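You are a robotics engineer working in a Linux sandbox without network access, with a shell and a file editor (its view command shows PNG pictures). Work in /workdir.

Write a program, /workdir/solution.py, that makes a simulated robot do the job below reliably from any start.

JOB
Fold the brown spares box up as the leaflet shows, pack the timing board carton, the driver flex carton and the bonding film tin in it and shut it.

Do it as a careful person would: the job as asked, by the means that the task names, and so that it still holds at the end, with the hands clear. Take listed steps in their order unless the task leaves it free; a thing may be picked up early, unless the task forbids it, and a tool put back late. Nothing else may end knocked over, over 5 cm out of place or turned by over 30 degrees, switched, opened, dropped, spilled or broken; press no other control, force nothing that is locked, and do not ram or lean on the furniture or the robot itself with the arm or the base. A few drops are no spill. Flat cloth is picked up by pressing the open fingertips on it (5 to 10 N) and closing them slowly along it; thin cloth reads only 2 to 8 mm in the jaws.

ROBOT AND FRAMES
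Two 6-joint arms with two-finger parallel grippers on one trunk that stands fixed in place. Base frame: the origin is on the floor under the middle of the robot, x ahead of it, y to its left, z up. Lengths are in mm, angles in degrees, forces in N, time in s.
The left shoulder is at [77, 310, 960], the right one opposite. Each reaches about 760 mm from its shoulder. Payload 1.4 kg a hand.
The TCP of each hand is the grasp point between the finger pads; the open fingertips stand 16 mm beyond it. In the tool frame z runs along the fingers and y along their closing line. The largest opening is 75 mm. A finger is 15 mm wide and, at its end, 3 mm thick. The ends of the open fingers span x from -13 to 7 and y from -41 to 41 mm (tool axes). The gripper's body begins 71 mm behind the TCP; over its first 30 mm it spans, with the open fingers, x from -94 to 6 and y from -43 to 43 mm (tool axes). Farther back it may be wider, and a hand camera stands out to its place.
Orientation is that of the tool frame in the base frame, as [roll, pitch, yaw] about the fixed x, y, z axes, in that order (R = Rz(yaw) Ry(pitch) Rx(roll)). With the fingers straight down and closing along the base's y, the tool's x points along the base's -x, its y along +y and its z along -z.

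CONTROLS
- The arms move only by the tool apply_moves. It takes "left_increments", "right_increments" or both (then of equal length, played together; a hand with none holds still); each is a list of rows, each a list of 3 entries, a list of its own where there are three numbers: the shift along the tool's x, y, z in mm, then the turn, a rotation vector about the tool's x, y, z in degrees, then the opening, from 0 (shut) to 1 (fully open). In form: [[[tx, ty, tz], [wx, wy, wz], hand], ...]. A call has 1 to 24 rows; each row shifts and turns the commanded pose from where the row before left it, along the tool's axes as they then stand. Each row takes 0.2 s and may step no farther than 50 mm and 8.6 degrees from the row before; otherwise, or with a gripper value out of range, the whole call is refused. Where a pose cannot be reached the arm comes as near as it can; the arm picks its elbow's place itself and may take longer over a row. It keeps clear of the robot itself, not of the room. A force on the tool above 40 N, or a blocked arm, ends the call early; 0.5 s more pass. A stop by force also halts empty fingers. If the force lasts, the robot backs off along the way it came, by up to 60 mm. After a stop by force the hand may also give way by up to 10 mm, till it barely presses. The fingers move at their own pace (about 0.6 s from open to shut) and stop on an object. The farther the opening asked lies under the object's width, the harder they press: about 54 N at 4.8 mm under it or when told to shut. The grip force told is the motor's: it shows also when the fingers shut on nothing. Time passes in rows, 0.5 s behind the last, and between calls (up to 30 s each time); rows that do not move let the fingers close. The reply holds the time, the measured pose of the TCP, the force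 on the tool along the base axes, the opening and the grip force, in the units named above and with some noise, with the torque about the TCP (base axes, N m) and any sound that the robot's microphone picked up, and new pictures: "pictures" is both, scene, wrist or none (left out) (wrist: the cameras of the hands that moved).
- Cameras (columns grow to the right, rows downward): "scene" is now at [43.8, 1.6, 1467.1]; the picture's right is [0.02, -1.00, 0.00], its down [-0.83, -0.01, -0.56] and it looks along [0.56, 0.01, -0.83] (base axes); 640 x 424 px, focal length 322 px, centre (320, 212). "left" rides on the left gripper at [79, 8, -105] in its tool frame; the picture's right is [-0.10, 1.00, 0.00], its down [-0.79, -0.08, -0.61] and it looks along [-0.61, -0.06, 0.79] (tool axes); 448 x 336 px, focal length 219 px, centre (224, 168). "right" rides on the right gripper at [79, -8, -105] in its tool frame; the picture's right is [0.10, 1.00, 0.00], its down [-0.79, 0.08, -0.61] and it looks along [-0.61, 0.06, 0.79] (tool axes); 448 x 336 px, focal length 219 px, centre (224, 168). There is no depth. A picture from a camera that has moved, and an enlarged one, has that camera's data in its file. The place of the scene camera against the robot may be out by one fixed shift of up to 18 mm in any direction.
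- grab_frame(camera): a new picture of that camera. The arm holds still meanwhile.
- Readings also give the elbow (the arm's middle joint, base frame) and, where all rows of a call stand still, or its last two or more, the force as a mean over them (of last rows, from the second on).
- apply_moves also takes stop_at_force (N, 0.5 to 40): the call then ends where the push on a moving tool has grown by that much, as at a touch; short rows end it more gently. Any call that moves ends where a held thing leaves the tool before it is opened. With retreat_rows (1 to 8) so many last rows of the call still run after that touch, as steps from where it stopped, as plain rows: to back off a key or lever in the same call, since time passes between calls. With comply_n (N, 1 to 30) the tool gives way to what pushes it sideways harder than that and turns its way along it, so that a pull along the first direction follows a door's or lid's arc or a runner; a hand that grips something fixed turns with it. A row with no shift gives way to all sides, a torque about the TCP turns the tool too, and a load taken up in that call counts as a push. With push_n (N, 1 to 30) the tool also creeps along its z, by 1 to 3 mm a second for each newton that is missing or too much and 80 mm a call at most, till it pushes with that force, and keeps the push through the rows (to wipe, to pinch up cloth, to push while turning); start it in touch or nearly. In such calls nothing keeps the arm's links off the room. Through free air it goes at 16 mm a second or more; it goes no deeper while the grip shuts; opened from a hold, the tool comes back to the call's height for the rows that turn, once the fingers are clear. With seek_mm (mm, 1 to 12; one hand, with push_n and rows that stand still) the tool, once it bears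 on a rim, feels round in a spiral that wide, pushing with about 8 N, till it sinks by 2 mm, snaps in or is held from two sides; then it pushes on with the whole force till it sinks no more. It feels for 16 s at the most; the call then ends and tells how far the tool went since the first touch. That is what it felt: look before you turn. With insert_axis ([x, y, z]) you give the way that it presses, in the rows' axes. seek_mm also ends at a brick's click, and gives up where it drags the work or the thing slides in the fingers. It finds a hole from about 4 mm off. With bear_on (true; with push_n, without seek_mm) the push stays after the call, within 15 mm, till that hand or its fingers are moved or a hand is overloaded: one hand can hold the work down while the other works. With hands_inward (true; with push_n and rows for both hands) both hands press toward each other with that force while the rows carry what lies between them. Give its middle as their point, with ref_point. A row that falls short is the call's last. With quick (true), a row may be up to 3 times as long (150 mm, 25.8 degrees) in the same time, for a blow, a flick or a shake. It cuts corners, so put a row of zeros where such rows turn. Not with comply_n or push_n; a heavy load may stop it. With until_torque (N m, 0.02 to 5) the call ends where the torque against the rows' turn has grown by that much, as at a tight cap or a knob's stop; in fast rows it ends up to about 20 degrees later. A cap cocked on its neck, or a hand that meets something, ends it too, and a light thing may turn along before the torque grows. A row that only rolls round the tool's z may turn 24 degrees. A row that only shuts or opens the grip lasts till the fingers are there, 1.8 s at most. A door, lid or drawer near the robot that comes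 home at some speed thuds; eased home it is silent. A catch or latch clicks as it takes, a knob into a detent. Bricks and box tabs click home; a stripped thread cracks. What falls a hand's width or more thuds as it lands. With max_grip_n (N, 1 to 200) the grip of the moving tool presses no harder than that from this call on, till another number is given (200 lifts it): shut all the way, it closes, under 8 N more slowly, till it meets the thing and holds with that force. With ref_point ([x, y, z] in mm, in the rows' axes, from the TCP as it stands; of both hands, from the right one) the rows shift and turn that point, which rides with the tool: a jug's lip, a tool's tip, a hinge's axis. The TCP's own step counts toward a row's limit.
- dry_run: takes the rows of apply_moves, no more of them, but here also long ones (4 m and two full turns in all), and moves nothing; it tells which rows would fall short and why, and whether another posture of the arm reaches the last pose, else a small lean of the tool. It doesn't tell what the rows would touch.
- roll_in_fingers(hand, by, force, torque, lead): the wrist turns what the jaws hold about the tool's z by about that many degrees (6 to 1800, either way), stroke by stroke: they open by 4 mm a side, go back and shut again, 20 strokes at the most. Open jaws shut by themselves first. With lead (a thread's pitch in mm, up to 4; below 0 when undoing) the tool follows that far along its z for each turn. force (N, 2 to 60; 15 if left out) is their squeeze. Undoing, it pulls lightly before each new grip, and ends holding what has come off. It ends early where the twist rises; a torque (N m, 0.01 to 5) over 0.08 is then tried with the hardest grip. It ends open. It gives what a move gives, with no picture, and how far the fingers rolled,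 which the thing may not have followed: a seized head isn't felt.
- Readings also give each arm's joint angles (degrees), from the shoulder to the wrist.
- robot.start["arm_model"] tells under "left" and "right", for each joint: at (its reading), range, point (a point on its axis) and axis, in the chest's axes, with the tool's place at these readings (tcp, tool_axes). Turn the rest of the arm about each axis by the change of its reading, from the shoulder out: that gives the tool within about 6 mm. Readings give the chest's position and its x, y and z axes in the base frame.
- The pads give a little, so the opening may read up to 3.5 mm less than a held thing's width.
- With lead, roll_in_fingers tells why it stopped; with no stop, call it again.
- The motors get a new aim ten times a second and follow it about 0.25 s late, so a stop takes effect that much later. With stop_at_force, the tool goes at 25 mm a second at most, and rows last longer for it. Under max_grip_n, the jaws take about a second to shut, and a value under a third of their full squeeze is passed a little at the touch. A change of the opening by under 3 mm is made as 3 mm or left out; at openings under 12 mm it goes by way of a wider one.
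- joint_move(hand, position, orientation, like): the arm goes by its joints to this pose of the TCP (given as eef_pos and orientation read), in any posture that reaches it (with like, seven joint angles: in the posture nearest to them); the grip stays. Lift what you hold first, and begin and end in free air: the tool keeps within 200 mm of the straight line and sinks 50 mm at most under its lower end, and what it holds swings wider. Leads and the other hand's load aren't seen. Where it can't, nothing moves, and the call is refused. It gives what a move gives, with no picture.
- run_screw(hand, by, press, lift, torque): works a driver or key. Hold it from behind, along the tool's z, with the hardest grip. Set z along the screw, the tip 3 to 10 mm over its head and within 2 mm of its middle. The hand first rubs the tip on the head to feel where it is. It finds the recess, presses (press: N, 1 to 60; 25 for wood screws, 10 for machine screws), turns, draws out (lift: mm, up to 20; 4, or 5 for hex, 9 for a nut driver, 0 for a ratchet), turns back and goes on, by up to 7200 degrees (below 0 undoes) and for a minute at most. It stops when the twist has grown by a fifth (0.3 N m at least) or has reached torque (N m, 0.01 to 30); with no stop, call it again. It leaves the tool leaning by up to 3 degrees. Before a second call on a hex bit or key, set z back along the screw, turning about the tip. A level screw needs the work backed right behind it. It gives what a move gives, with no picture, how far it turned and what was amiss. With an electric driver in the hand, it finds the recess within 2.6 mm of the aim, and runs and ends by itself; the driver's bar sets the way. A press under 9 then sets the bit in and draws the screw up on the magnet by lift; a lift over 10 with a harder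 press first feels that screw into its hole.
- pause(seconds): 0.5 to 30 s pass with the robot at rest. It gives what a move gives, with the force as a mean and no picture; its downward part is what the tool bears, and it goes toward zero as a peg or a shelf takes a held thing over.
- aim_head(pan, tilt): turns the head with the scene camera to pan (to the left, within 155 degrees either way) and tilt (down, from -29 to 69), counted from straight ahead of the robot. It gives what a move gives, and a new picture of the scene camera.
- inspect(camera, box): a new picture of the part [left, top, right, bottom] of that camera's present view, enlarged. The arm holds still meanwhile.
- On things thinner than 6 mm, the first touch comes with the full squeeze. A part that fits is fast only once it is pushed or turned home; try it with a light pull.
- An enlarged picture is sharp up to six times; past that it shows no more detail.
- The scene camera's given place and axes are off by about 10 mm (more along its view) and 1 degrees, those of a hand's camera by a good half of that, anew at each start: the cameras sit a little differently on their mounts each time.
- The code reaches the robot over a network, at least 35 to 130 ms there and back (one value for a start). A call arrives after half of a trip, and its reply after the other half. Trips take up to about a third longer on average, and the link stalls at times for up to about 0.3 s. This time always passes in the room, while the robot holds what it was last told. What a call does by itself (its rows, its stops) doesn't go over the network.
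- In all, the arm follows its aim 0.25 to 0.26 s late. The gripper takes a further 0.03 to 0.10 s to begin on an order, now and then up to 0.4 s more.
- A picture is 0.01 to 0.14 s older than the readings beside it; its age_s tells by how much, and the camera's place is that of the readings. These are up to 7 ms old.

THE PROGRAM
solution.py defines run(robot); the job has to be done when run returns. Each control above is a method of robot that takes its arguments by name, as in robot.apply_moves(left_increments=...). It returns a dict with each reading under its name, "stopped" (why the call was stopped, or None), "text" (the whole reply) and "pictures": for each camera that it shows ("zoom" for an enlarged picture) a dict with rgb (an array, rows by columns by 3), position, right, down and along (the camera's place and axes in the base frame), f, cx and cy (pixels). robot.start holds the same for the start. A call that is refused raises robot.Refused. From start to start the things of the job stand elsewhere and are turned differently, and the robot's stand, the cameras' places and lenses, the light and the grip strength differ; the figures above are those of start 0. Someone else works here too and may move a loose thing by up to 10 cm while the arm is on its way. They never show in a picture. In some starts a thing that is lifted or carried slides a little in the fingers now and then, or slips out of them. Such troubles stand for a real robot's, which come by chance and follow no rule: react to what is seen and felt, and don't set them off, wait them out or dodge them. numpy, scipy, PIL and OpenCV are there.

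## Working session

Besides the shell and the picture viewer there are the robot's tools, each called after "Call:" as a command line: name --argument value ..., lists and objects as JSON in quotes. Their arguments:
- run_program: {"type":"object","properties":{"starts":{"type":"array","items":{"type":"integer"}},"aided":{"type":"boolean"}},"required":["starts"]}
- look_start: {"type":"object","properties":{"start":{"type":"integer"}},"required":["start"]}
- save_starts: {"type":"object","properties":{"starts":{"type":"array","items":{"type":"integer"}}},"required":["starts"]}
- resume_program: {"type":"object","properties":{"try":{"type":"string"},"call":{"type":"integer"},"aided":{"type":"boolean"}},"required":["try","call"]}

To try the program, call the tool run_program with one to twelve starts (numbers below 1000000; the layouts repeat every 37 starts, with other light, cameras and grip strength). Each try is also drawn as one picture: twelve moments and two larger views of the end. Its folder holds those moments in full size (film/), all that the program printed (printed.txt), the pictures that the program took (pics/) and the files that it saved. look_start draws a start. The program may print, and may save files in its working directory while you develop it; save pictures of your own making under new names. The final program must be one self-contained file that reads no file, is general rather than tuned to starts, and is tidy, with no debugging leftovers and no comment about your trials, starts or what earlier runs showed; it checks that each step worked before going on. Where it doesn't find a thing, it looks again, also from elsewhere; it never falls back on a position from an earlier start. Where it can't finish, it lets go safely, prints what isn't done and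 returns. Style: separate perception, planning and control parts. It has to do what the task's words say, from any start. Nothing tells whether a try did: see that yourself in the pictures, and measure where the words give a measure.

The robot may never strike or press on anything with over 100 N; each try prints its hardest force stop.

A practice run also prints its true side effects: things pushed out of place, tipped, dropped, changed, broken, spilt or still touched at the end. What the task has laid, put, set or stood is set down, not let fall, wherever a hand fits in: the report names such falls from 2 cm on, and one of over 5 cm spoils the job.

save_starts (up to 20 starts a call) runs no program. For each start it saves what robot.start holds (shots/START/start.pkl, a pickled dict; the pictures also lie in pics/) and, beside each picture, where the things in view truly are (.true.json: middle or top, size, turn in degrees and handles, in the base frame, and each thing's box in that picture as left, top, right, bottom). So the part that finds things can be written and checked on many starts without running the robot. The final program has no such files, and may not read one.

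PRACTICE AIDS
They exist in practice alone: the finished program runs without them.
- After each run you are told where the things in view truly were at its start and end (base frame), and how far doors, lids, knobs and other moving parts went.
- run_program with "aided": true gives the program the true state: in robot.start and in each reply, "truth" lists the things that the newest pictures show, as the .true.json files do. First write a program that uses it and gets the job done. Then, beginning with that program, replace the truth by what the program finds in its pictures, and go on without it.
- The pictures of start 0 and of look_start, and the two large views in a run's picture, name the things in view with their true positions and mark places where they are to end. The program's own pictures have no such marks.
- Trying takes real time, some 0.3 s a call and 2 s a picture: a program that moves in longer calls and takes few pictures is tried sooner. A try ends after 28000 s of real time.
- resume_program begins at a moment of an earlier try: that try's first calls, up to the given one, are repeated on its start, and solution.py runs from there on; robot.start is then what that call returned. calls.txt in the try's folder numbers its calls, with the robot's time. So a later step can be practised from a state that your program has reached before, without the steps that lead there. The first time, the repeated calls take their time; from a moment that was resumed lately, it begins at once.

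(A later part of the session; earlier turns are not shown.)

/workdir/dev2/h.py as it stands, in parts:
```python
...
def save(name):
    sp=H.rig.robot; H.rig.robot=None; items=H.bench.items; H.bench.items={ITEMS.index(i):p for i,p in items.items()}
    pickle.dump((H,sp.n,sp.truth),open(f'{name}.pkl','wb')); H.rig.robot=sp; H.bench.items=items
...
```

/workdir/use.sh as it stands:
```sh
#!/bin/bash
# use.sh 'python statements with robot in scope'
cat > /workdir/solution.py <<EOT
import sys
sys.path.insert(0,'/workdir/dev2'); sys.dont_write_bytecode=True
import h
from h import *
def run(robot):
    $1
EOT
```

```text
truly, at the start (base frame, mm): brown spares box middle [392.0, 82.0, 741.0], turned -134.0 degrees; timing board carton middle [403.0, 340.0, 749.0], turned -82.0 degrees; brown spares box inside top [393.0, 81.0, 743.0], turned -134.0 degrees; driver flex carton middle [301.0, -136.0, 749.0], turned -103.0 degrees; bonding film tin middle [428.0, -175.0, 749.0], turned -90.0 degrees; brown spares box right side middle [315.0, 4.0, 741.0], turned to 0.0 degrees (shut 90.0, open 0.0); brown spares box right back ear middle [381.0, -59.0, 741.0], turned to 0.0 degrees (shut 90.0, open 0.0); brown spares box right front ear middle [248.0, 70.0, 741.0], turned to -0.0 degrees (shut 90.0, open 0.0); brown spares box wall top middle [308.0, 164.0, 741.0], turned to -0.0 degrees (shut 90.0, open 0.0); brown spares box front wall middle [326.0, 146.0, 741.0], turned to -0.0 degrees (shut 90.0, open 0.0); brown spares box inner wall middle [289.0, 182.0, 741.0], turned to 0.0 degrees (shut 90.0, open 0.0); brown spares box right lid wing middle [452.0, -115.0, 741.0], turned to 0.0 degrees (shut 90.0, open 0.0); brown spares box back wall middle [457.0, 18.0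, 741.0], turned to -0.0 degrees (shut 90.0, open 0.0); brown spares box left front ear middle [400.0, 226.0, 741.0], turned to -0.0 degrees (shut 90.0, open 0.0); brown spares box left side middle [468.0, 160.0, 741.0], turned to 0.0 degrees (shut 90.0, open 0.0); brown spares box lid middle [519.0, -42.0, 741.0], turned to 0.0 degrees (shut 90.0, open 0.0)
truly, at the end (base frame, mm): brown spares box middle [420.0, -67.0, 741.0], turned 1.0 degrees; timing board carton middle [377.0, -61.0, 752.0], turned -89.0 degrees; brown spares box inside top [420.0, -65.0, 743.0], turned 1.0 degrees; brown spares box wall top middle [420.0, -133.0, 787.0], turned to 90.2 degrees (shut 90.0, open 0.0); brown spares box front wall middle [420.0, -136.0, 764.0], turned to 89.4 degrees (shut 90.0, open 0.0); brown spares box inner wall middle [420.0, -130.0, 764.0], turned to 90.4 degrees (shut 90.0, open 0.0); brown spares box lid flap middle [420.0, -125.0, 768.0], turned to 85.1 degrees (shut 90.0, open 0.0); brown spares box left side middle [333.0, -68.0, 764.0], turned to 89.2 degrees (shut 90.0, open 0.0); brown spares box left lid wing middle [337.0, -63.0, 770.0], turned to 89.7 degrees (shut 90.0, open 0.0)
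truly, parts that move: brown spares box right side turns from 90 (shut) to 0 (open) degrees: 0 at the start, 0 to 149.6 on the way, 89.2 at the end; brown spares box right back ear turns from 90 (shut) to 0 (open) degrees: 0 at the start, -34.2 to 150.8 on the way, 90 at the end; brown spares box right front ear turns from 90 (shut) to 0 (open) degrees: -0 at the start, -33.6 to 159.7 on the way, 89.6 at the end; brown spares box wall top turns from 90 (shut) to 0 (open) degrees: -0 at the start, -0.1 to 90.2 on the way, 90.2 at the end; brown spares box front wall turns from 90 (shut) to 0 (open) degrees: -0 at the start, -0.8 to 90.6 on the way, 89.4 at the end; brown spares box inner wall turns from 90 (shut) to 0 (open) degrees: 0 at the start, 0 to 111.5 on the way, 90.4 at the end; brown spares box right lid wing turns from 90 (shut) to 0 (open) degrees: 0 at the start, 0 to 155.3 on the way, 89.9 at the end; brown spares box back wall turns from 90 (shut) to 0 (open) degrees: -0 at the start, -2.7 to 90.6 on the way, 87.2 at the end
The box is folded, packed and shut.

start 33: the program ran to its end; ended at 965 s after 532 calls; force stops 0; side effects: none; picture: runs/091_start33/film.png
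truly, at the start (base frame, mm): brown spares box middle [492.0, 138.0, 741.0], turned -39.0 degrees; timing board carton middle [430.0, 348.0, 749.0], turned -88.0 degrees; brown spares box inside top [493.0, 139.0, 743.0], turned -39.0 degrees; driver flex carton middle [367.0, -167.0, 749.0], turned -100.0 degrees; bonding film tin middle [496.0, -162.0, 749.0], turned -117.0 degrees; brown spares box left front ear middle [348.0, 133.0, 741.0], turned to -0.0 degrees (shut 90.0, open 0.0); brown spares box left side middle [407.0, 207.0, 741.0], turned to 0.0 degrees (shut 90.0, open 0.0); brown spares box front wall middle [435.0, 67.0, 741.0], turned to -0.0 degrees (shut 90.0, open 0.0); brown spares box wall top middle [418.0, 46.0, 741.0], turned to -0.0 degrees (shut 90.0, open 0.0); brown spares box left back ear middle [465.0, 277.0, 741.0], turned to 0.0 degrees (shut 90.0, open 0.0); brown spares box inner wall middle [402.0, 27.0, 741.0], turned to 0.0 degrees (shut 90.0, open 0.0); brown spares box back wall middle [550.0, 209.0, 741.0], turned to -0.0 degrees (shut 90.0, open 0.0); brown spares box left lid wing middle [529.0, 341.0, 741.0], turned to 0.0 degrees (shut 90.0, open 0.0); brown spares box right front ear middle [518.0, -4.0, 741.0], turned to -0.0 degrees (shut 90.0, open 0.0); brown spares box right side middle [577.0, 69.0, 741.0], turned to 0.0 degrees (shut 90.0, open 0.0); brown spares box lid middle [604.0, 277.0, 741.0], turned to 0.0 degrees (shut 90.0, open 0.0)
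truly, at the end (base frame, mm): brown spares box middle [420.0, -70.0, 741.0], turned -1.0 degrees; timing board carton middle [380.0, -64.0, 752.0], turned -89.0 degrees; brown spares box inside top [420.0, -68.0, 743.0], turned -1.0 degrees; brown spares box wall top middle [419.0, -136.0, 787.0], turned to 89.4 degrees (shut 90.0, open 0.0); brown spares box front wall middle [419.0, -139.0, 764.0], turned to 89.4 degrees (shut 90.0, open 0.0); brown spares box inner wall middle [419.0, -133.0, 764.0], turned to 91.1 degrees (shut 90.0, open 0.0); brown spares box lid flap middle [419.0, -128.0, 766.0], turned to 84.2 degrees (shut 90.0, open 0.0); brown spares box left side middle [333.0, -69.0, 764.0], turned to 89.3 degrees (shut 90.0, open 0.0); brown spares box left lid wing middle [338.0, -65.0, 768.0], turned to 89.6 degrees (shut 90.0, open 0.0)
truly, parts that move: brown spares box left front ear turns from 90 (shut) to 0 (open) degrees: -0 at the start, -25.6 to 158.4 on the way, 89.6 at the end; brown spares box left side turns from 90 (shut) to 0 (open) degrees: 0 at the start, 0 to 147.2 on the way, 89.3 at the end; brown spares box front wall turns from 90 (shut) to 0 (open) degrees: -0 at the start, -0 to 90.7 on the way, 89.4 at the end; brown spares box wall top turns from 90 (shut) to 0 (open) degrees: -0 at the start, -0 to 89.5 on the way, 89.4 at the end; brown spares box left back ear turns from 90 (shut) to 0 (open) degrees: 0 at the start, -26.1 to 145.7 on the way, 89.3 at the end; brown spares box inner wall turns from 90 (shut) to 0 (open) degrees: 0 at the start, 0 to 111.5 on the way, 91.1 at the end; brown spares box back wall turns from 90 (shut) to 0 (open) degrees: -0 at the start, -1.6 to 90.6 on the way, 87.2 at the end; brown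 spares box left lid wing turns from 90 (shut) to 0 (open) degrees: 0 at the start, -0.3 to 152.7 on the way, 89.6 at the end
While setting the timing board carton aside: the timing board carton has been moved.
The box is folded, packed and shut.

start 34: the program ran to its end; ended at 937 s after 563 calls; force stops 0; side effects: none; picture: runs/091_start34/film.png
truly, at the start (base frame, mm): brown spares box middle [451.0, 4.0, 741.0], turned -121.0 degrees; timing board carton middle [489.0, 261.0, 749.0], turned -86.0 degrees; brown spares box inside top [453.0, 3.0, 743.0], turned -121.0 degrees; driver flex carton middle [423.0, -207.0, 749.0], turned -55.0 degrees; bonding film tin middle [528.0, -225.0, 749.0], turned -90.0 degrees; brown spares box inner wall middle [328.0, 77.0, 741.0], turned to 0.0 degrees (shut 90.0, open 0.0); brown spares box wall top middle [350.0, 64.0, 741.0], turned to -0.0 degrees (shut 90.0, open 0.0); brown spares box front wall middle [372.0, 51.0, 741.0], turned to -0.0 degrees (shut 90.0, open 0.0); brown spares box left front ear middle [426.0, 146.0, 741.0], turned to -0.0 degrees (shut 90.0, open 0.0); brown spares box right front ear middle [315.0, -41.0, 741.0], turned to -0.0 degrees (shut 90.0, open 0.0); brown spares box right side middle [395.0, -90.0, 741.0], turned to 0.0 degrees (shut 90.0, open 0.0); brown spares box left side middle [507.0, 98.0, 741.0], turned to 0.0 degrees (shut 90.0, open 0.0); brown spares box right back ear middle [474.0, -136.0, 741.0], turned to 0.0 degrees (shut 90.0, open 0.0); brown spares box back wall middle [530.0, -43.0, 741.0], turned to -0.0 degrees (shut 90.0, open 0.0); brown spares box right lid wing middle [556.0, -173.0, 741.0], turned to 0.0 degrees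 (shut 90.0, open 0.0); brown spares box left back ear middle [585.0, 51.0, 741.0], turned to 0.0 degrees (shut 90.0, open 0.0)
truly, at the end (base frame, mm): brown spares box middle [420.0, -69.0, 741.0], turned 1.0 degrees; timing board carton middle [378.0, -59.0, 752.0], turned -89.0 degrees; brown spares box wall top middle [422.0, -135.0, 787.0], turned to 89.9 degrees (shut 90.0, open 0.0); brown spares box front wall middle [422.0, -139.0, 764.0], turned to 89.4 degrees (shut 90.0, open 0.0); brown spares box inner wall middle [422.0, -132.0, 764.0], turned to 90.7 degrees (shut 90.0, open 0.0); brown spares box lid flap middle [421.0, -128.0, 768.0], turned to 85.2 degrees (shut 90.0, open 0.0); brown spares box left side middle [333.0, -71.0, 764.0], turned to 89.2 degrees (shut 90.0, open 0.0); brown spares box left lid wing middle [338.0, -67.0, 770.0], turned to 90.4 degrees (shut 90.0, open 0.0)
truly, parts that move: brown spares box inner wall turns from 90 (shut) to 0 (open) degrees: 0 at the start, 0 to 111 on the way, 90.7 at the end; brown spares box wall top turns from 90 (shut) to 0 (open) degrees: -0 at the start, -0.1 to 89.9 on the way, 89.9 at the end; brown spares box front wall turns from 90 (shut) to 0 (open) degrees: -0 at the start, -0 to 90.7 on the way, 89.4 at the end; brown spares box left front ear turns from 90 (shut) to 0 (open) degrees: -0 at the start, -31.1 to 160 on the way, 89.6 at the end; brown spares box right front ear turns from 90 (shut) to 0 (open) degrees: -0 at the start, -29.8 to 160 on the way, 89.6 at the end; brown spares box right side turns from 90 (shut) to 0 (open) degrees: 0 at the start, 0 to 148.8 on the way, 89.2 at the end; brown spares box left side turns from 90 (shut) to 0 (open) degrees: 0 at the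 start, 0 to 149.1 on the way, 89.2 at the end; brown spares box right back ear turns from 90 (shut) to 0 (open) degrees: 0 at the start, -30.5 to 150.3 on the way, 89.3 at the end
While trying to pack the timing board carton: a thing has slipped out of the fingers.
The box is folded, packed and shut.

start 35: the program ran to its end; ended at 913 s after 495 calls; force stops 0; side effects: none; picture: runs/091_start35/film.png
truly, at the start (base frame, mm): brown spares box middle [395.0, 41.0, 741.0], turned -122.0 degrees; timing board carton middle [444.0, 322.0, 749.0], turned -88.0 degrees; brown spares box inside top [396.0, 40.0, 743.0], turned -122.0 degrees; driver flex carton middle [360.0, -219.0, 749.0], turned -83.0 degrees; bonding film tin middle [478.0, -225.0, 749.0], turned -90.0 degrees; brown spares box wall top middle [295.0, 104.0, 741.0], turned to -0.0 degrees (shut 90.0, open 0.0); brown spares box inner wall middle [273.0, 117.0, 741.0], turned to 0.0 degrees (shut 90.0, open 0.0); brown spares box front wall middle [317.0, 90.0, 741.0], turned to -0.0 degrees (shut 90.0, open 0.0); brown spares box left front ear middle [373.0, 184.0, 741.0], turned to -0.0 degrees (shut 90.0, open 0.0); brown spares box right front ear middle [257.0, -1.0, 741.0], turned to -0.0 degrees (shut 90.0, open 0.0); brown spares box left side middle [453.0, 134.0, 741.0], turned to 0.0 degrees (shut 90.0, open 0.0); brown spares box right side middle [337.0, -51.0, 741.0], turned to 0.0 degrees (shut 90.0, open 0.0); brown spares box back wall middle [472.0, -7.0, 741.0], turned to -0.0 degrees (shut 90.0, open 0.0); brown spares box left back ear middle [530.0, 85.0, 741.0], turned to 0.0 degrees (shut 90.0, open 0.0); brown spares box right back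 ear middle [414.0, -99.0, 741.0], turned to 0.0 degrees (shut 90.0, open 0.0); brown spares box lid middle [546.0, -53.0, 741.0], turned to 0.0 degrees (shut 90.0, open 0.0)
truly, at the end (base frame, mm): brown spares box middle [414.0, -59.0, 741.0], turned 1.0 degrees; timing board carton middle [370.0, -56.0, 752.0], turned -90.0 degrees; brown spares box inside top [414.0, -57.0, 743.0], turned 1.0 degrees; brown spares box wall top middle [415.0, -125.0, 786.0], turned to 90.9 degrees (shut 90.0, open 0.0); brown spares box front wall middle [415.0, -128.0, 764.0], turned to 89.4 degrees (shut 90.0, open 0.0); brown spares box inner wall middle [415.0, -122.0, 764.0], turned to 89.7 degrees (shut 90.0, open 0.0); brown spares box lid flap middle [415.0, -117.0, 768.0], turned to 85.1 degrees (shut 90.0, open 0.0); brown spares box left side middle [328.0, -60.0, 764.0], turned to 89.3 degrees (shut 90.0, open 0.0); brown spares box left lid wing middle [332.0, -56.0, 770.0], turned to 89.7 degrees (shut 90.0, open 0.0)
truly, parts that move: brown spares box wall top turns from 90 (shut) to 0 (open) degrees: -0 at the start, -0 to 90.9 on the way, 90.9 at the end; brown spares box inner wall turns from 90 (shut) to 0 (open) degrees: 0 at the start, 0 to 111.4 on the way, 89.7 at the end; brown spares box front wall turns from 90 (shut) to 0 (open) degrees: -0 at the start, -0 to 90.7 on the way, 89.4 at the end; brown spares box left front ear turns from 90 (shut) to 0 (open) degrees: -0 at the start, -27.9 to 160 on the way, 89.6 at the end; brown spares box right front ear turns from 90 (shut) to 0 (open) degrees: -0 at the start, -40.1 to 160.2 on the way, 89.6 at the end; brown spares box left side turns from 90 (shut) to 0 (open) degrees: 0 at the start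, 0 to 148.4 on the way, 89.3 at the end; brown spares box right side turns from 90 (shut) to 0 (open) degrees: 0 at the start, 0 to 151.2 on the way, 89.6 at the end; brown spares box back wall turns from 90 (shut) to 0 (open) degrees: -0 at the start, -3.3 to 90.6 on the way, 87.2 at the end
The box is folded, packed and shut.

start 36: the program ran to its end; ended at 992 s after 551 calls; force stops 1, the hardest at 40 N; side effects: none; picture: runs/091_start36/film.png
truly, at the start (base frame, mm): brown spares box middle [431.0, 144.0, 741.0], turned 99.0 degrees; timing board carton middle [378.0, 353.0, 749.0], turned -88.0 degrees; brown spares box inside top [430.0, 144.0, 743.0], turned 99.0 degrees; driver flex carton middle [306.0, -109.0, 749.0], turned -97.0 degrees; bonding film tin middle [436.0, -117.0, 749.0], turned -103.0 degrees; brown spares box right back ear middle [324.0, 237.0, 741.0], turned to 0.0 degrees (shut 90.0, open 0.0); brown spares box right lid wing middle [237.0, 213.0, 741.0], turned to 0.0 degrees (shut 90.0, open 0.0); brown spares box right side middle [414.0, 252.0, 741.0], turned to 0.0 degrees (shut 90.0, open 0.0); brown spares box left back ear middle [358.0, 22.0, 741.0], turned to 0.0 degrees (shut 90.0, open 0.0); brown spares box left lid wing middle [268.0, 18.0, 741.0], turned to 0.0 degrees (shut 90.0, open 0.0); brown spares box back wall middle [341.0, 130.0, 741.0], turned to -0.0 degrees (shut 90.0, open 0.0); brown spares box lid middle [255.0, 116.0, 741.0], turned to 0.0 degrees (shut 90.0, open 0.0); brown spares box left side middle [448.0, 36.0, 741.0], turned to 0.0 degrees (shut 90.0, open 0.0); brown spares box lid flap middle [174.0, 103.0, 741.0], turned to -0.0 degrees (shut 90.0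, open 0.0); brown spares box right front ear middle [508.0, 266.0, 741.0], turned to -0.0 degrees (shut 90.0, open 0.0); brown spares box front wall middle [522.0, 158.0, 741.0], turned to -0.0 degrees (shut 90.0, open 0.0)
truly, at the end (base frame, mm): brown spares box middle [414.0, -68.0, 741.0], turned -1.0 degrees; timing board carton middle [373.0, -63.0, 752.0], turned -91.0 degrees; brown spares box inside top [414.0, -66.0, 743.0], turned -1.0 degrees; brown spares box wall top middle [413.0, -134.0, 787.0], turned to 89.4 degrees (shut 90.0, open 0.0); brown spares box front wall middle [413.0, -137.0, 764.0], turned to 89.4 degrees (shut 90.0, open 0.0); brown spares box inner wall middle [413.0, -131.0, 764.0], turned to 91.2 degrees (shut 90.0, open 0.0); brown spares box lid flap middle [413.0, -126.0, 764.0], turned to 83.2 degrees (shut 90.0, open 0.0); brown spares box left side middle [328.0, -66.0, 764.0], turned to 89.5 degrees (shut 90.0, open 0.0); brown spares box left lid wing middle [332.0, -61.0, 767.0], turned to 89.0 degrees (shut 90.0, open 0.0)
truly, parts that move: brown spares box right back ear turns from 90 (shut) to 0 (open) degrees: 0 at the start, -30.5 to 155.9 on the way, 89.4 at the end; brown spares box right lid wing turns from 90 (shut) to 0 (open) degrees: 0 at the start, -0.1 to 156.6 on the way, 90 at the end; brown spares box right side turns from 90 (shut) to 0 (open) degrees: 0 at the start, 0 to 148.8 on the way, 89.5 at the end; brown spares box left back ear turns from 90 (shut) to 0 (open) degrees: 0 at the start, -35 to 140.6 on the way, 89.4 at the end; brown spares box left lid wing turns from 90 (shut) to 0 (open) degrees: 0 at the start, -0.3 to 150 on the way, 89 at the end; brown spares box back wall turns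 from 90 (shut) to 0 (open) degrees: -0 at the start, -3.1 to 90.6 on the way, 87.3 at the end; brown spares box lid turns from 90 (shut) to 0 (open) degrees: 0 at the start, -5.8 to 94.8 on the way, 94.7 at the end; brown spares box left side turns from 90 (shut) to 0 (open) degrees: 0 at the start, -0.2 to 149.9 on the way, 89.5 at the end
While trying to draw the blank into place: a move was cut short (stopped in row 17 (right hand): the force on the tool passed its limit at 40 N (the readings are from after the stop); the commanded pose is now the measured one).
While trying to pack the driver flex carton: a thing has slipped out of the fingers.
The box is folded, packed and shut.
```

```bash
cd /workdir; ls runs/091_start36/pics | tail -25; ls runs/091_start36/film; grep -n "stopped\|force" runs/091_start36/calls.txt | head; head -3 runs/091_start36/calls.txt | cut -c1-250; cat mont.py
```

```text
523_zoom.png
524_zoom.json
524_zoom.png
525_zoom.json
525_zoom.png
526_zoom.json
526_zoom.png
527_zoom.json
527_zoom.png
529_scene.json
529_scene.png
539_scene.json
539_scene.png
540_zoom.json
540_zoom.png
560_scene.json
560_scene.png
561_zoom.json
561_zoom.png
585_scene.json
585_scene.png
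586_zoom.json
586_zoom.png
587_zoom.json
587_zoom.png
00_0s.png
01_71s.png
02_150s.png
03_230s.png
04_341s.png
05_445s.png
06_526s.png
07_625s.png
08_762s.png
09_865s.png
10_917s.png
11_992s.png
1 3.3 s apply_moves
2 4.1 s joint_move
3 5.0 s joint_move
import sys
from PIL import Image
def mont(files, out, cols=2, scale=1.0):
    ims=[Image.open(f).convert('RGB') for f in files]
    w=max(i.width for i in ims); h=max(i.height for i in ims)
    w=int(w*scale);h=int(h*scale)
    rows=(len(ims)+cols-1)//cols
    M=Image.new('RGB',(w*cols,h*rows))
    for k,i in enumerate(ims):
        M.paste(i.resize((int(i.width*scale),int(i.height*scale)),Image.LANCZOS),((k%cols)*w,(k//cols)*h))
    M.save(out)
if __name__=='__main__':
    mont(sys.argv[4:], sys.argv[1], int(sys.argv[2]), float(sys.argv[3]))
```

```bash
cd /workdir; cat > dev2/ends.py <<'E'
"""ends.py OUT runs...: the tray just before shutting and the last picture, for each try."""
import sys,glob,os
from PIL import Image,ImageDraw
out,runs=sys.argv[1],sys.argv[2:]
W,H=256,170; cols=3
M=Image.new('RGB',(2*W*cols,H*((len(runs)+cols-1)//cols)))
for k,r in enumerate(runs):
    z=sorted(glob.glob(r+'/pics/*_zoom.png'),key=lambda f:int(os.path.basename(f).split('_')[0]))
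    for j,f in enumerate((z[-4],z[-1])):
        im=Image.open(f).convert('RGB').resize((W,H),Image.LANCZOS)
        ImageDraw.Draw(im).text((3,3),r.split('start')[1],fill=(255,255,0))
        M.paste(im,((k%cols)*2*W+j*W,(k//cols)*H))
M.save(out)
E
python3 dev2/ends.py tmp/ends.png runs/090_start* runs/091_start*
```

```text
(no output)
```

View /workdir/tmp/ends.png

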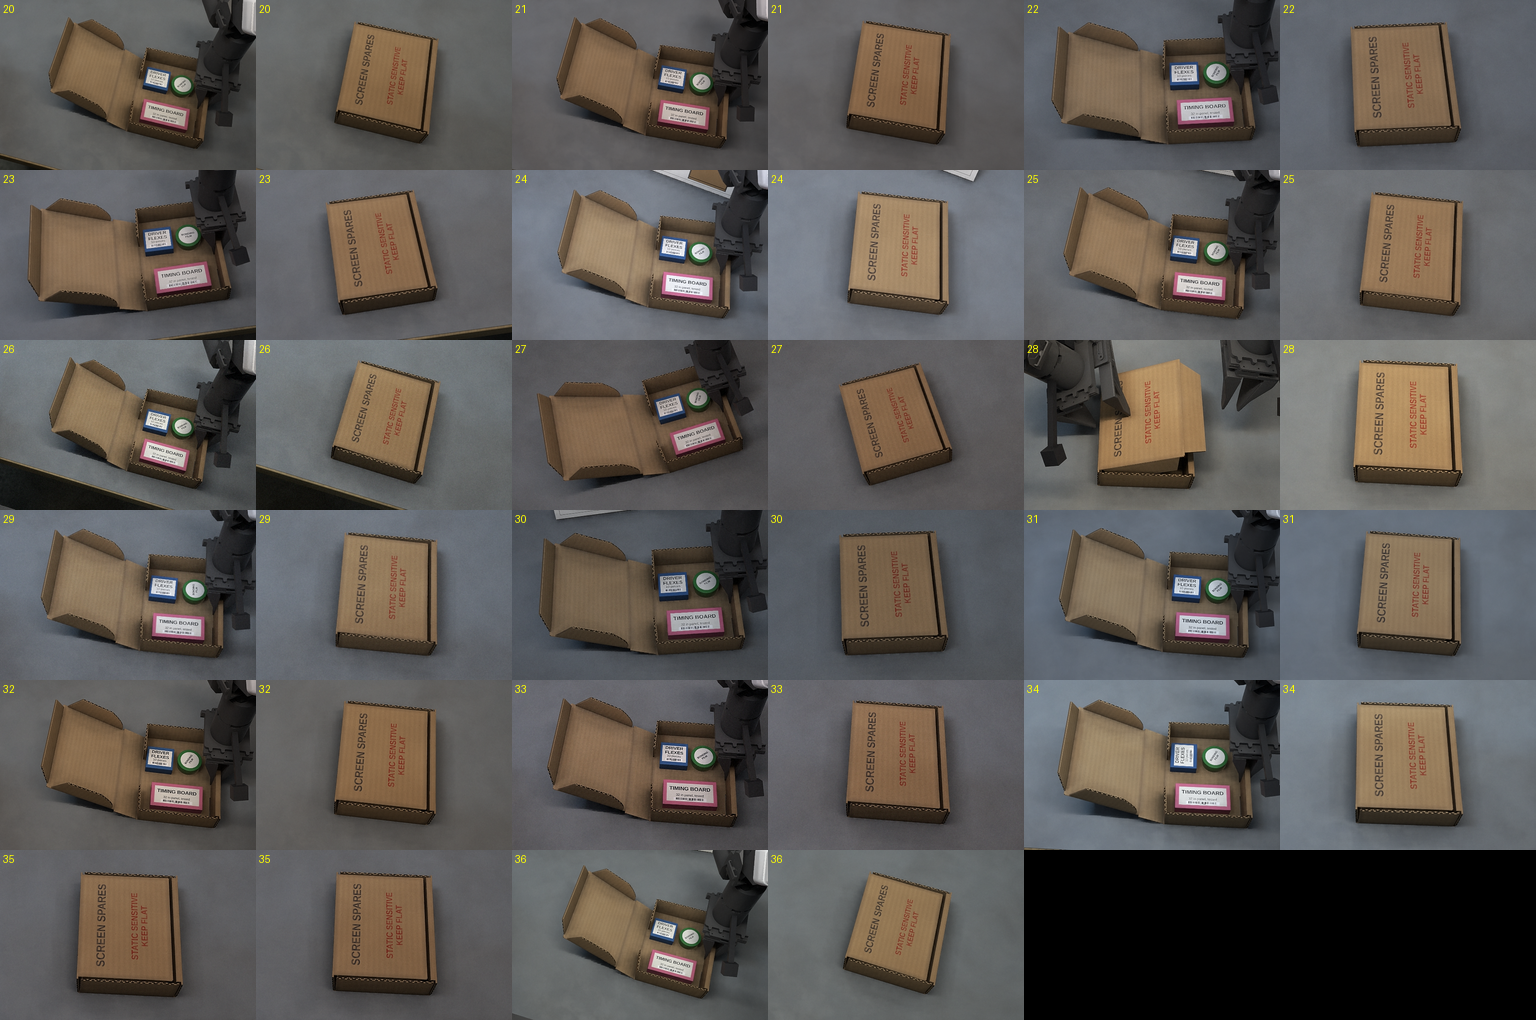

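```bash
cd /workdir; for s in 28 35; do ls runs/091_start$s/pics/*zoom.png | tail -8; done; python3 mont.py tmp/m.png 4 0.5 $(ls runs/091_start28/pics/*zoom.png | tail -8 | head -4) $(ls runs/091_start35/pics/*zoom.png | tail -9 | head -4); cat dev2/h.py | head -80
```

```text
runs/091_start28/pics/467_zoom.png
runs/091_start28/pics/468_zoom.png
runs/091_start28/pics/469_zoom.png
runs/091_start28/pics/479_zoom.png
runs/091_start28/pics/500_zoom.png
runs/091_start28/pics/519_zoom.png
runs/091_start28/pics/544_zoom.png
runs/091_start28/pics/545_zoom.png
runs/091_start35/pics/470_zoom.png
runs/091_start35/pics/471_zoom.png
runs/091_start35/pics/484_zoom.png
runs/091_start35/pics/505_zoom.png
runs/091_start35/pics/532_zoom.png
runs/091_start35/pics/533_zoom.png
runs/091_start35/pics/534_zoom.png
runs/091_start35/pics/535_zoom.png
"""Dev harness: logs truth, saves state after each step, resumes from a saved state."""
import sys,pickle,time,os; sys.path.insert(0,'/workdir/src2'); sys.dont_write_bytecode=True
import job,bench,ctl; from job import *
np.set_printoptions(precision=1,suppress=True,linewidth=200)
NAMES={'front wall':'front','wall top':'top','inner wall':'inner','back wall':'back','lid':'lid','lid flap':'flap'}
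for s_,w_ in ((LEFT,'left'),(RIGHT,'right')): NAMES.update({w_+' side':('side',s_),w_+' front ear':('front ear',s_),w_+' back ear':('back ear',s_),w_+' lid wing':('wing',s_)})
def short(n): return n if isinstance(n,str) else 'LR'[n[1]>0]+''.join(w[0] for w in n[0].split())
def who(depth=2):
    f=sys._getframe(depth)
    while f.f_back and (f.f_code.co_filename.endswith(('ctl.py','h.py','bench.py')) and not f.f_code.co_filename.endswith('job.py') or f.f_code.co_name in('go','approach','park','press_on','let_up','look')): f=f.f_back
    return f'{f.f_code.co_name}:{f.f_lineno}'
def log(*a):
    with open('log.txt','a') as f: print(*a,file=f)
class Spy:
    def __init__(s,robot,n=0,truth=None):
        s.robot=robot; s.start=robot.start; s.n=n; s.truth=truth or {}; s.Refused=robot.Refused; s.see(robot.start)
    def see(s,r):
        for t in r.get('truth',None) or []: s.truth[t['name'].replace('brown spares box ','')]=t
        return r
    def __getattr__(s,name):
        def f(*a,**k):
            s.n+=1; r=s.see(getattr(s.robot,name)(*a,**k))
            if r.get('stopped'): print('  !!',s.n,who(),r['stopped'])
            if 'left_joint angles' in r and name!='grab_frame':
                line=f"{s.n} {who()} t={r['clock']:.0f} {ang()} {tbox()} {r.get('heard') or ''}"
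                if 'raise_front' in line and 'inner wall' in s.truth: line+=' iz=%d'%(s.truth['inner wall']['centre'][2]-741)
                for side,arm in H.arms.items():
                    if arm.hand+'_increments' in k:
                        q=arm.reading; arm.read(r); B=inverse(H.bench.box)
                        line+=f" |{arm.hand[0]} {apply(B@arm.pose,arm.goal.point).round()} miss{(B[:3,:3]@arm.miss).round()} F{(-B[:3,:3]@np.array(r[arm.hand+'_contact_force'])).round()} w{arm.width}"
                log(line.replace('. ',' ').replace('.]',']').replace('  ',' ').replace('  ',' ').replace('[ ','['))
                with open('text.txt','a') as f: f.write(f"--- {s.n}\n"+r['text'][:r['text'].find('truth')]+'\n')
            return r
        return f
_L={}
def tfolds(): return {NAMES[k]:t['now'] for k,t in H.rig.robot.truth.items() if k in NAMES and 'now' in t}
def ang(full=False):
    F=tfolds(); out=' '.join(f'{short(k)}={v:.0f}' for k,v in F.items() if (abs(v)>1.5 if full else abs(v-_L.get(k,0))>1.5))
    _L.update({k:v for k,v in F.items() if full or abs(v-_L.get(k,0))>1.5}); return out
def tbox():
    t=H.rig.robot.truth.get('brown spares box'); return '' if t is None else '(%d,%d,%d%s)'%(*t['centre'][:2],t['yaw'],',tilt %d'%t['tilt'] if t['tilt'] else '')
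def hook():
    fb,lb,cv=Bench.find_box,bench.locate_box,Rig.close_view; last={}
    def locate(view,box,folds,free):
        r=lb(view,box,folds,free); last['share']=r[2]; n=H.rig.robot.n
        im=view.rgb.copy(); im[view.hidden>0]//=2; c,_=cv2.findContours(np.uint8(view.silhouette(r[0],r[1])),cv2.RETR_LIST,cv2.CHAIN_APPROX_NONE); cv2.drawContours(im,c,-1,(0,255,255),1)
        cv2.imwrite(f'fit_{n:03d}.jpg',im[...,::-1]); pickle.dump((view.rgb,view.pose,view.focal,view.centre,view.hidden>0,H.rig.casts['scene'],box,folds,free,tfolds()),open(f'fit_{n:03d}.pkl','wb')); return r
    def find_box(s,*free,**k):
        try: fb(s,*free,**k)
        finally:
            t=H.rig.robot.truth.get('brown spares box'); F=tfolds()
            log(f"  LOOK {H.rig.robot.n} {who()} share {last.get('share',0):.2f}",*( [s.box[:2,3]-t['centre'][:2],'%.1f'%wrap(yaw_of(s.box)-t['yaw'])] if t else []),*[f'{short(n)} {s.folds[n]:.0f}/{F.get(n,0):.0f}' for n in free])
    bench.locate_box=locate; Bench.find_box=find_box
    si=Bench.spot_item
    def spot(s,view,item,near):
        ok=si(s,view,item,near); t=H.rig.robot.truth.get(item.name); n=H.rig.robot.n
        pickle.dump((view.rgb,view.pose,view.focal,view.centre,view.colours.astype('f2'),item.name,near),open(f'item_{n:03d}.pkl','wb'))
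        log(f"  ITEM {n} {who()} {item.name}",ok,*([s.items[item][:2,3]-t['centre'][:2],'%.1f'%wrap(yaw_of(s.items[item])-t['yaw'],item.symmetry),'z',t['centre'][2],t['tilt']] if t and ok else [])); return ok
    Bench.spot_item=spot
    hm=Bench.box_has_moved
    def moved(s):
        n=H.rig.robot.n; r=hm(s)
        if H.rig.robot.n>n+1:
            log('  SUSPECT',n,who(),r,tbox()); v=H.rig.head; cv2.imwrite(f'moved_{n:03d}.png',np.hstack([v.rgb[...,::-1],np.uint8(np.dstack([v.card,s.last_card,v.silhouette(s.box,s.folds)])*255)]))
        return r
    Bench.box_has_moved=moved
    ca=Arm.calibrate
    def cal(s,x):
        r=ca(s,x); log('  CAL',s.hand,len(x),'%.2f'%r,s.offsets,apply(s.mount,s.chain.points[0])-s.chain.points[0]); return r
    Arm.calibrate=cal
def save(name):
    sp=H.rig.robot; H.rig.robot=None; items=H.bench.items; H.bench.items={ITEMS.index(i):p for i,p in items.items()}
    pickle.dump((H,sp.n,sp.truth),open(f'{name}.pkl','wb')); H.rig.robot=sp; H.bench.items=items
def begin(robot,path=None):
    global H
    if path is None: H=Hands(Spy(robot))
    else:
        H,n,truth=pickle.load(open(f'/workdir/runs/{path}.pkl','rb')); H.rig.robot=Spy(robot,n,truth); H.bench.items={ITEMS[i]:p for i,p in H.bench.items.items()}
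        if not hasattr(H.rig,'ignored'): H.rig.ignored=[]
    hook(); return H
```

View /workdir/tmp/m.png

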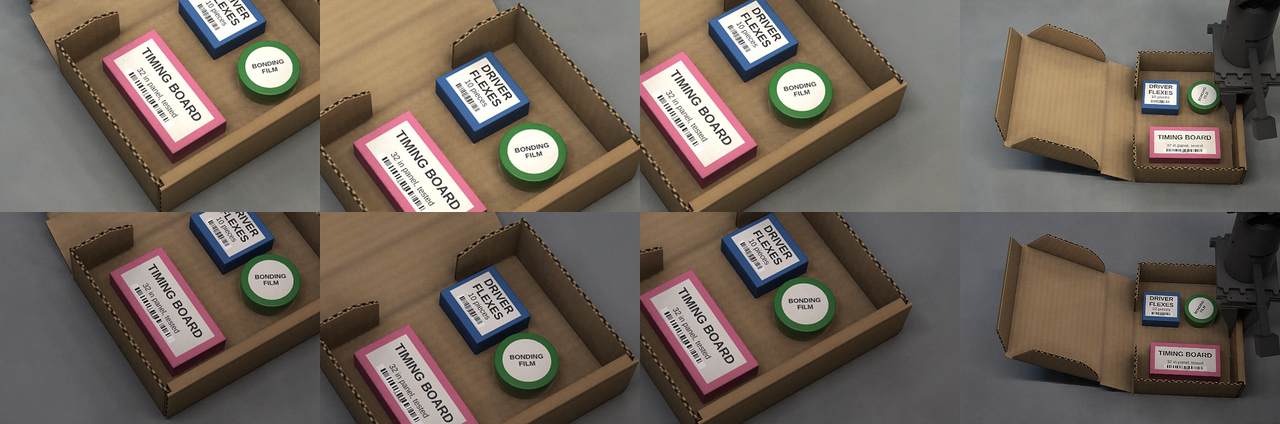

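```bash
cd /workdir
./use.sh 'whole(robot)'; cat lg.sh
```

```text
#!/bin/bash
# lg.sh run first last
awk -v a=$2 -v b=$3 '{n=($1+0>0)?$1+0:($1=="STEP"?last:$2+0); if($1+0>0)last=$1+0; if(n>=a&&n<=b)print}' runs/$1/log.txt | cut -c1-${4:-190} | sed 's/ t=[0-9]*//; s/  */ /g'
```

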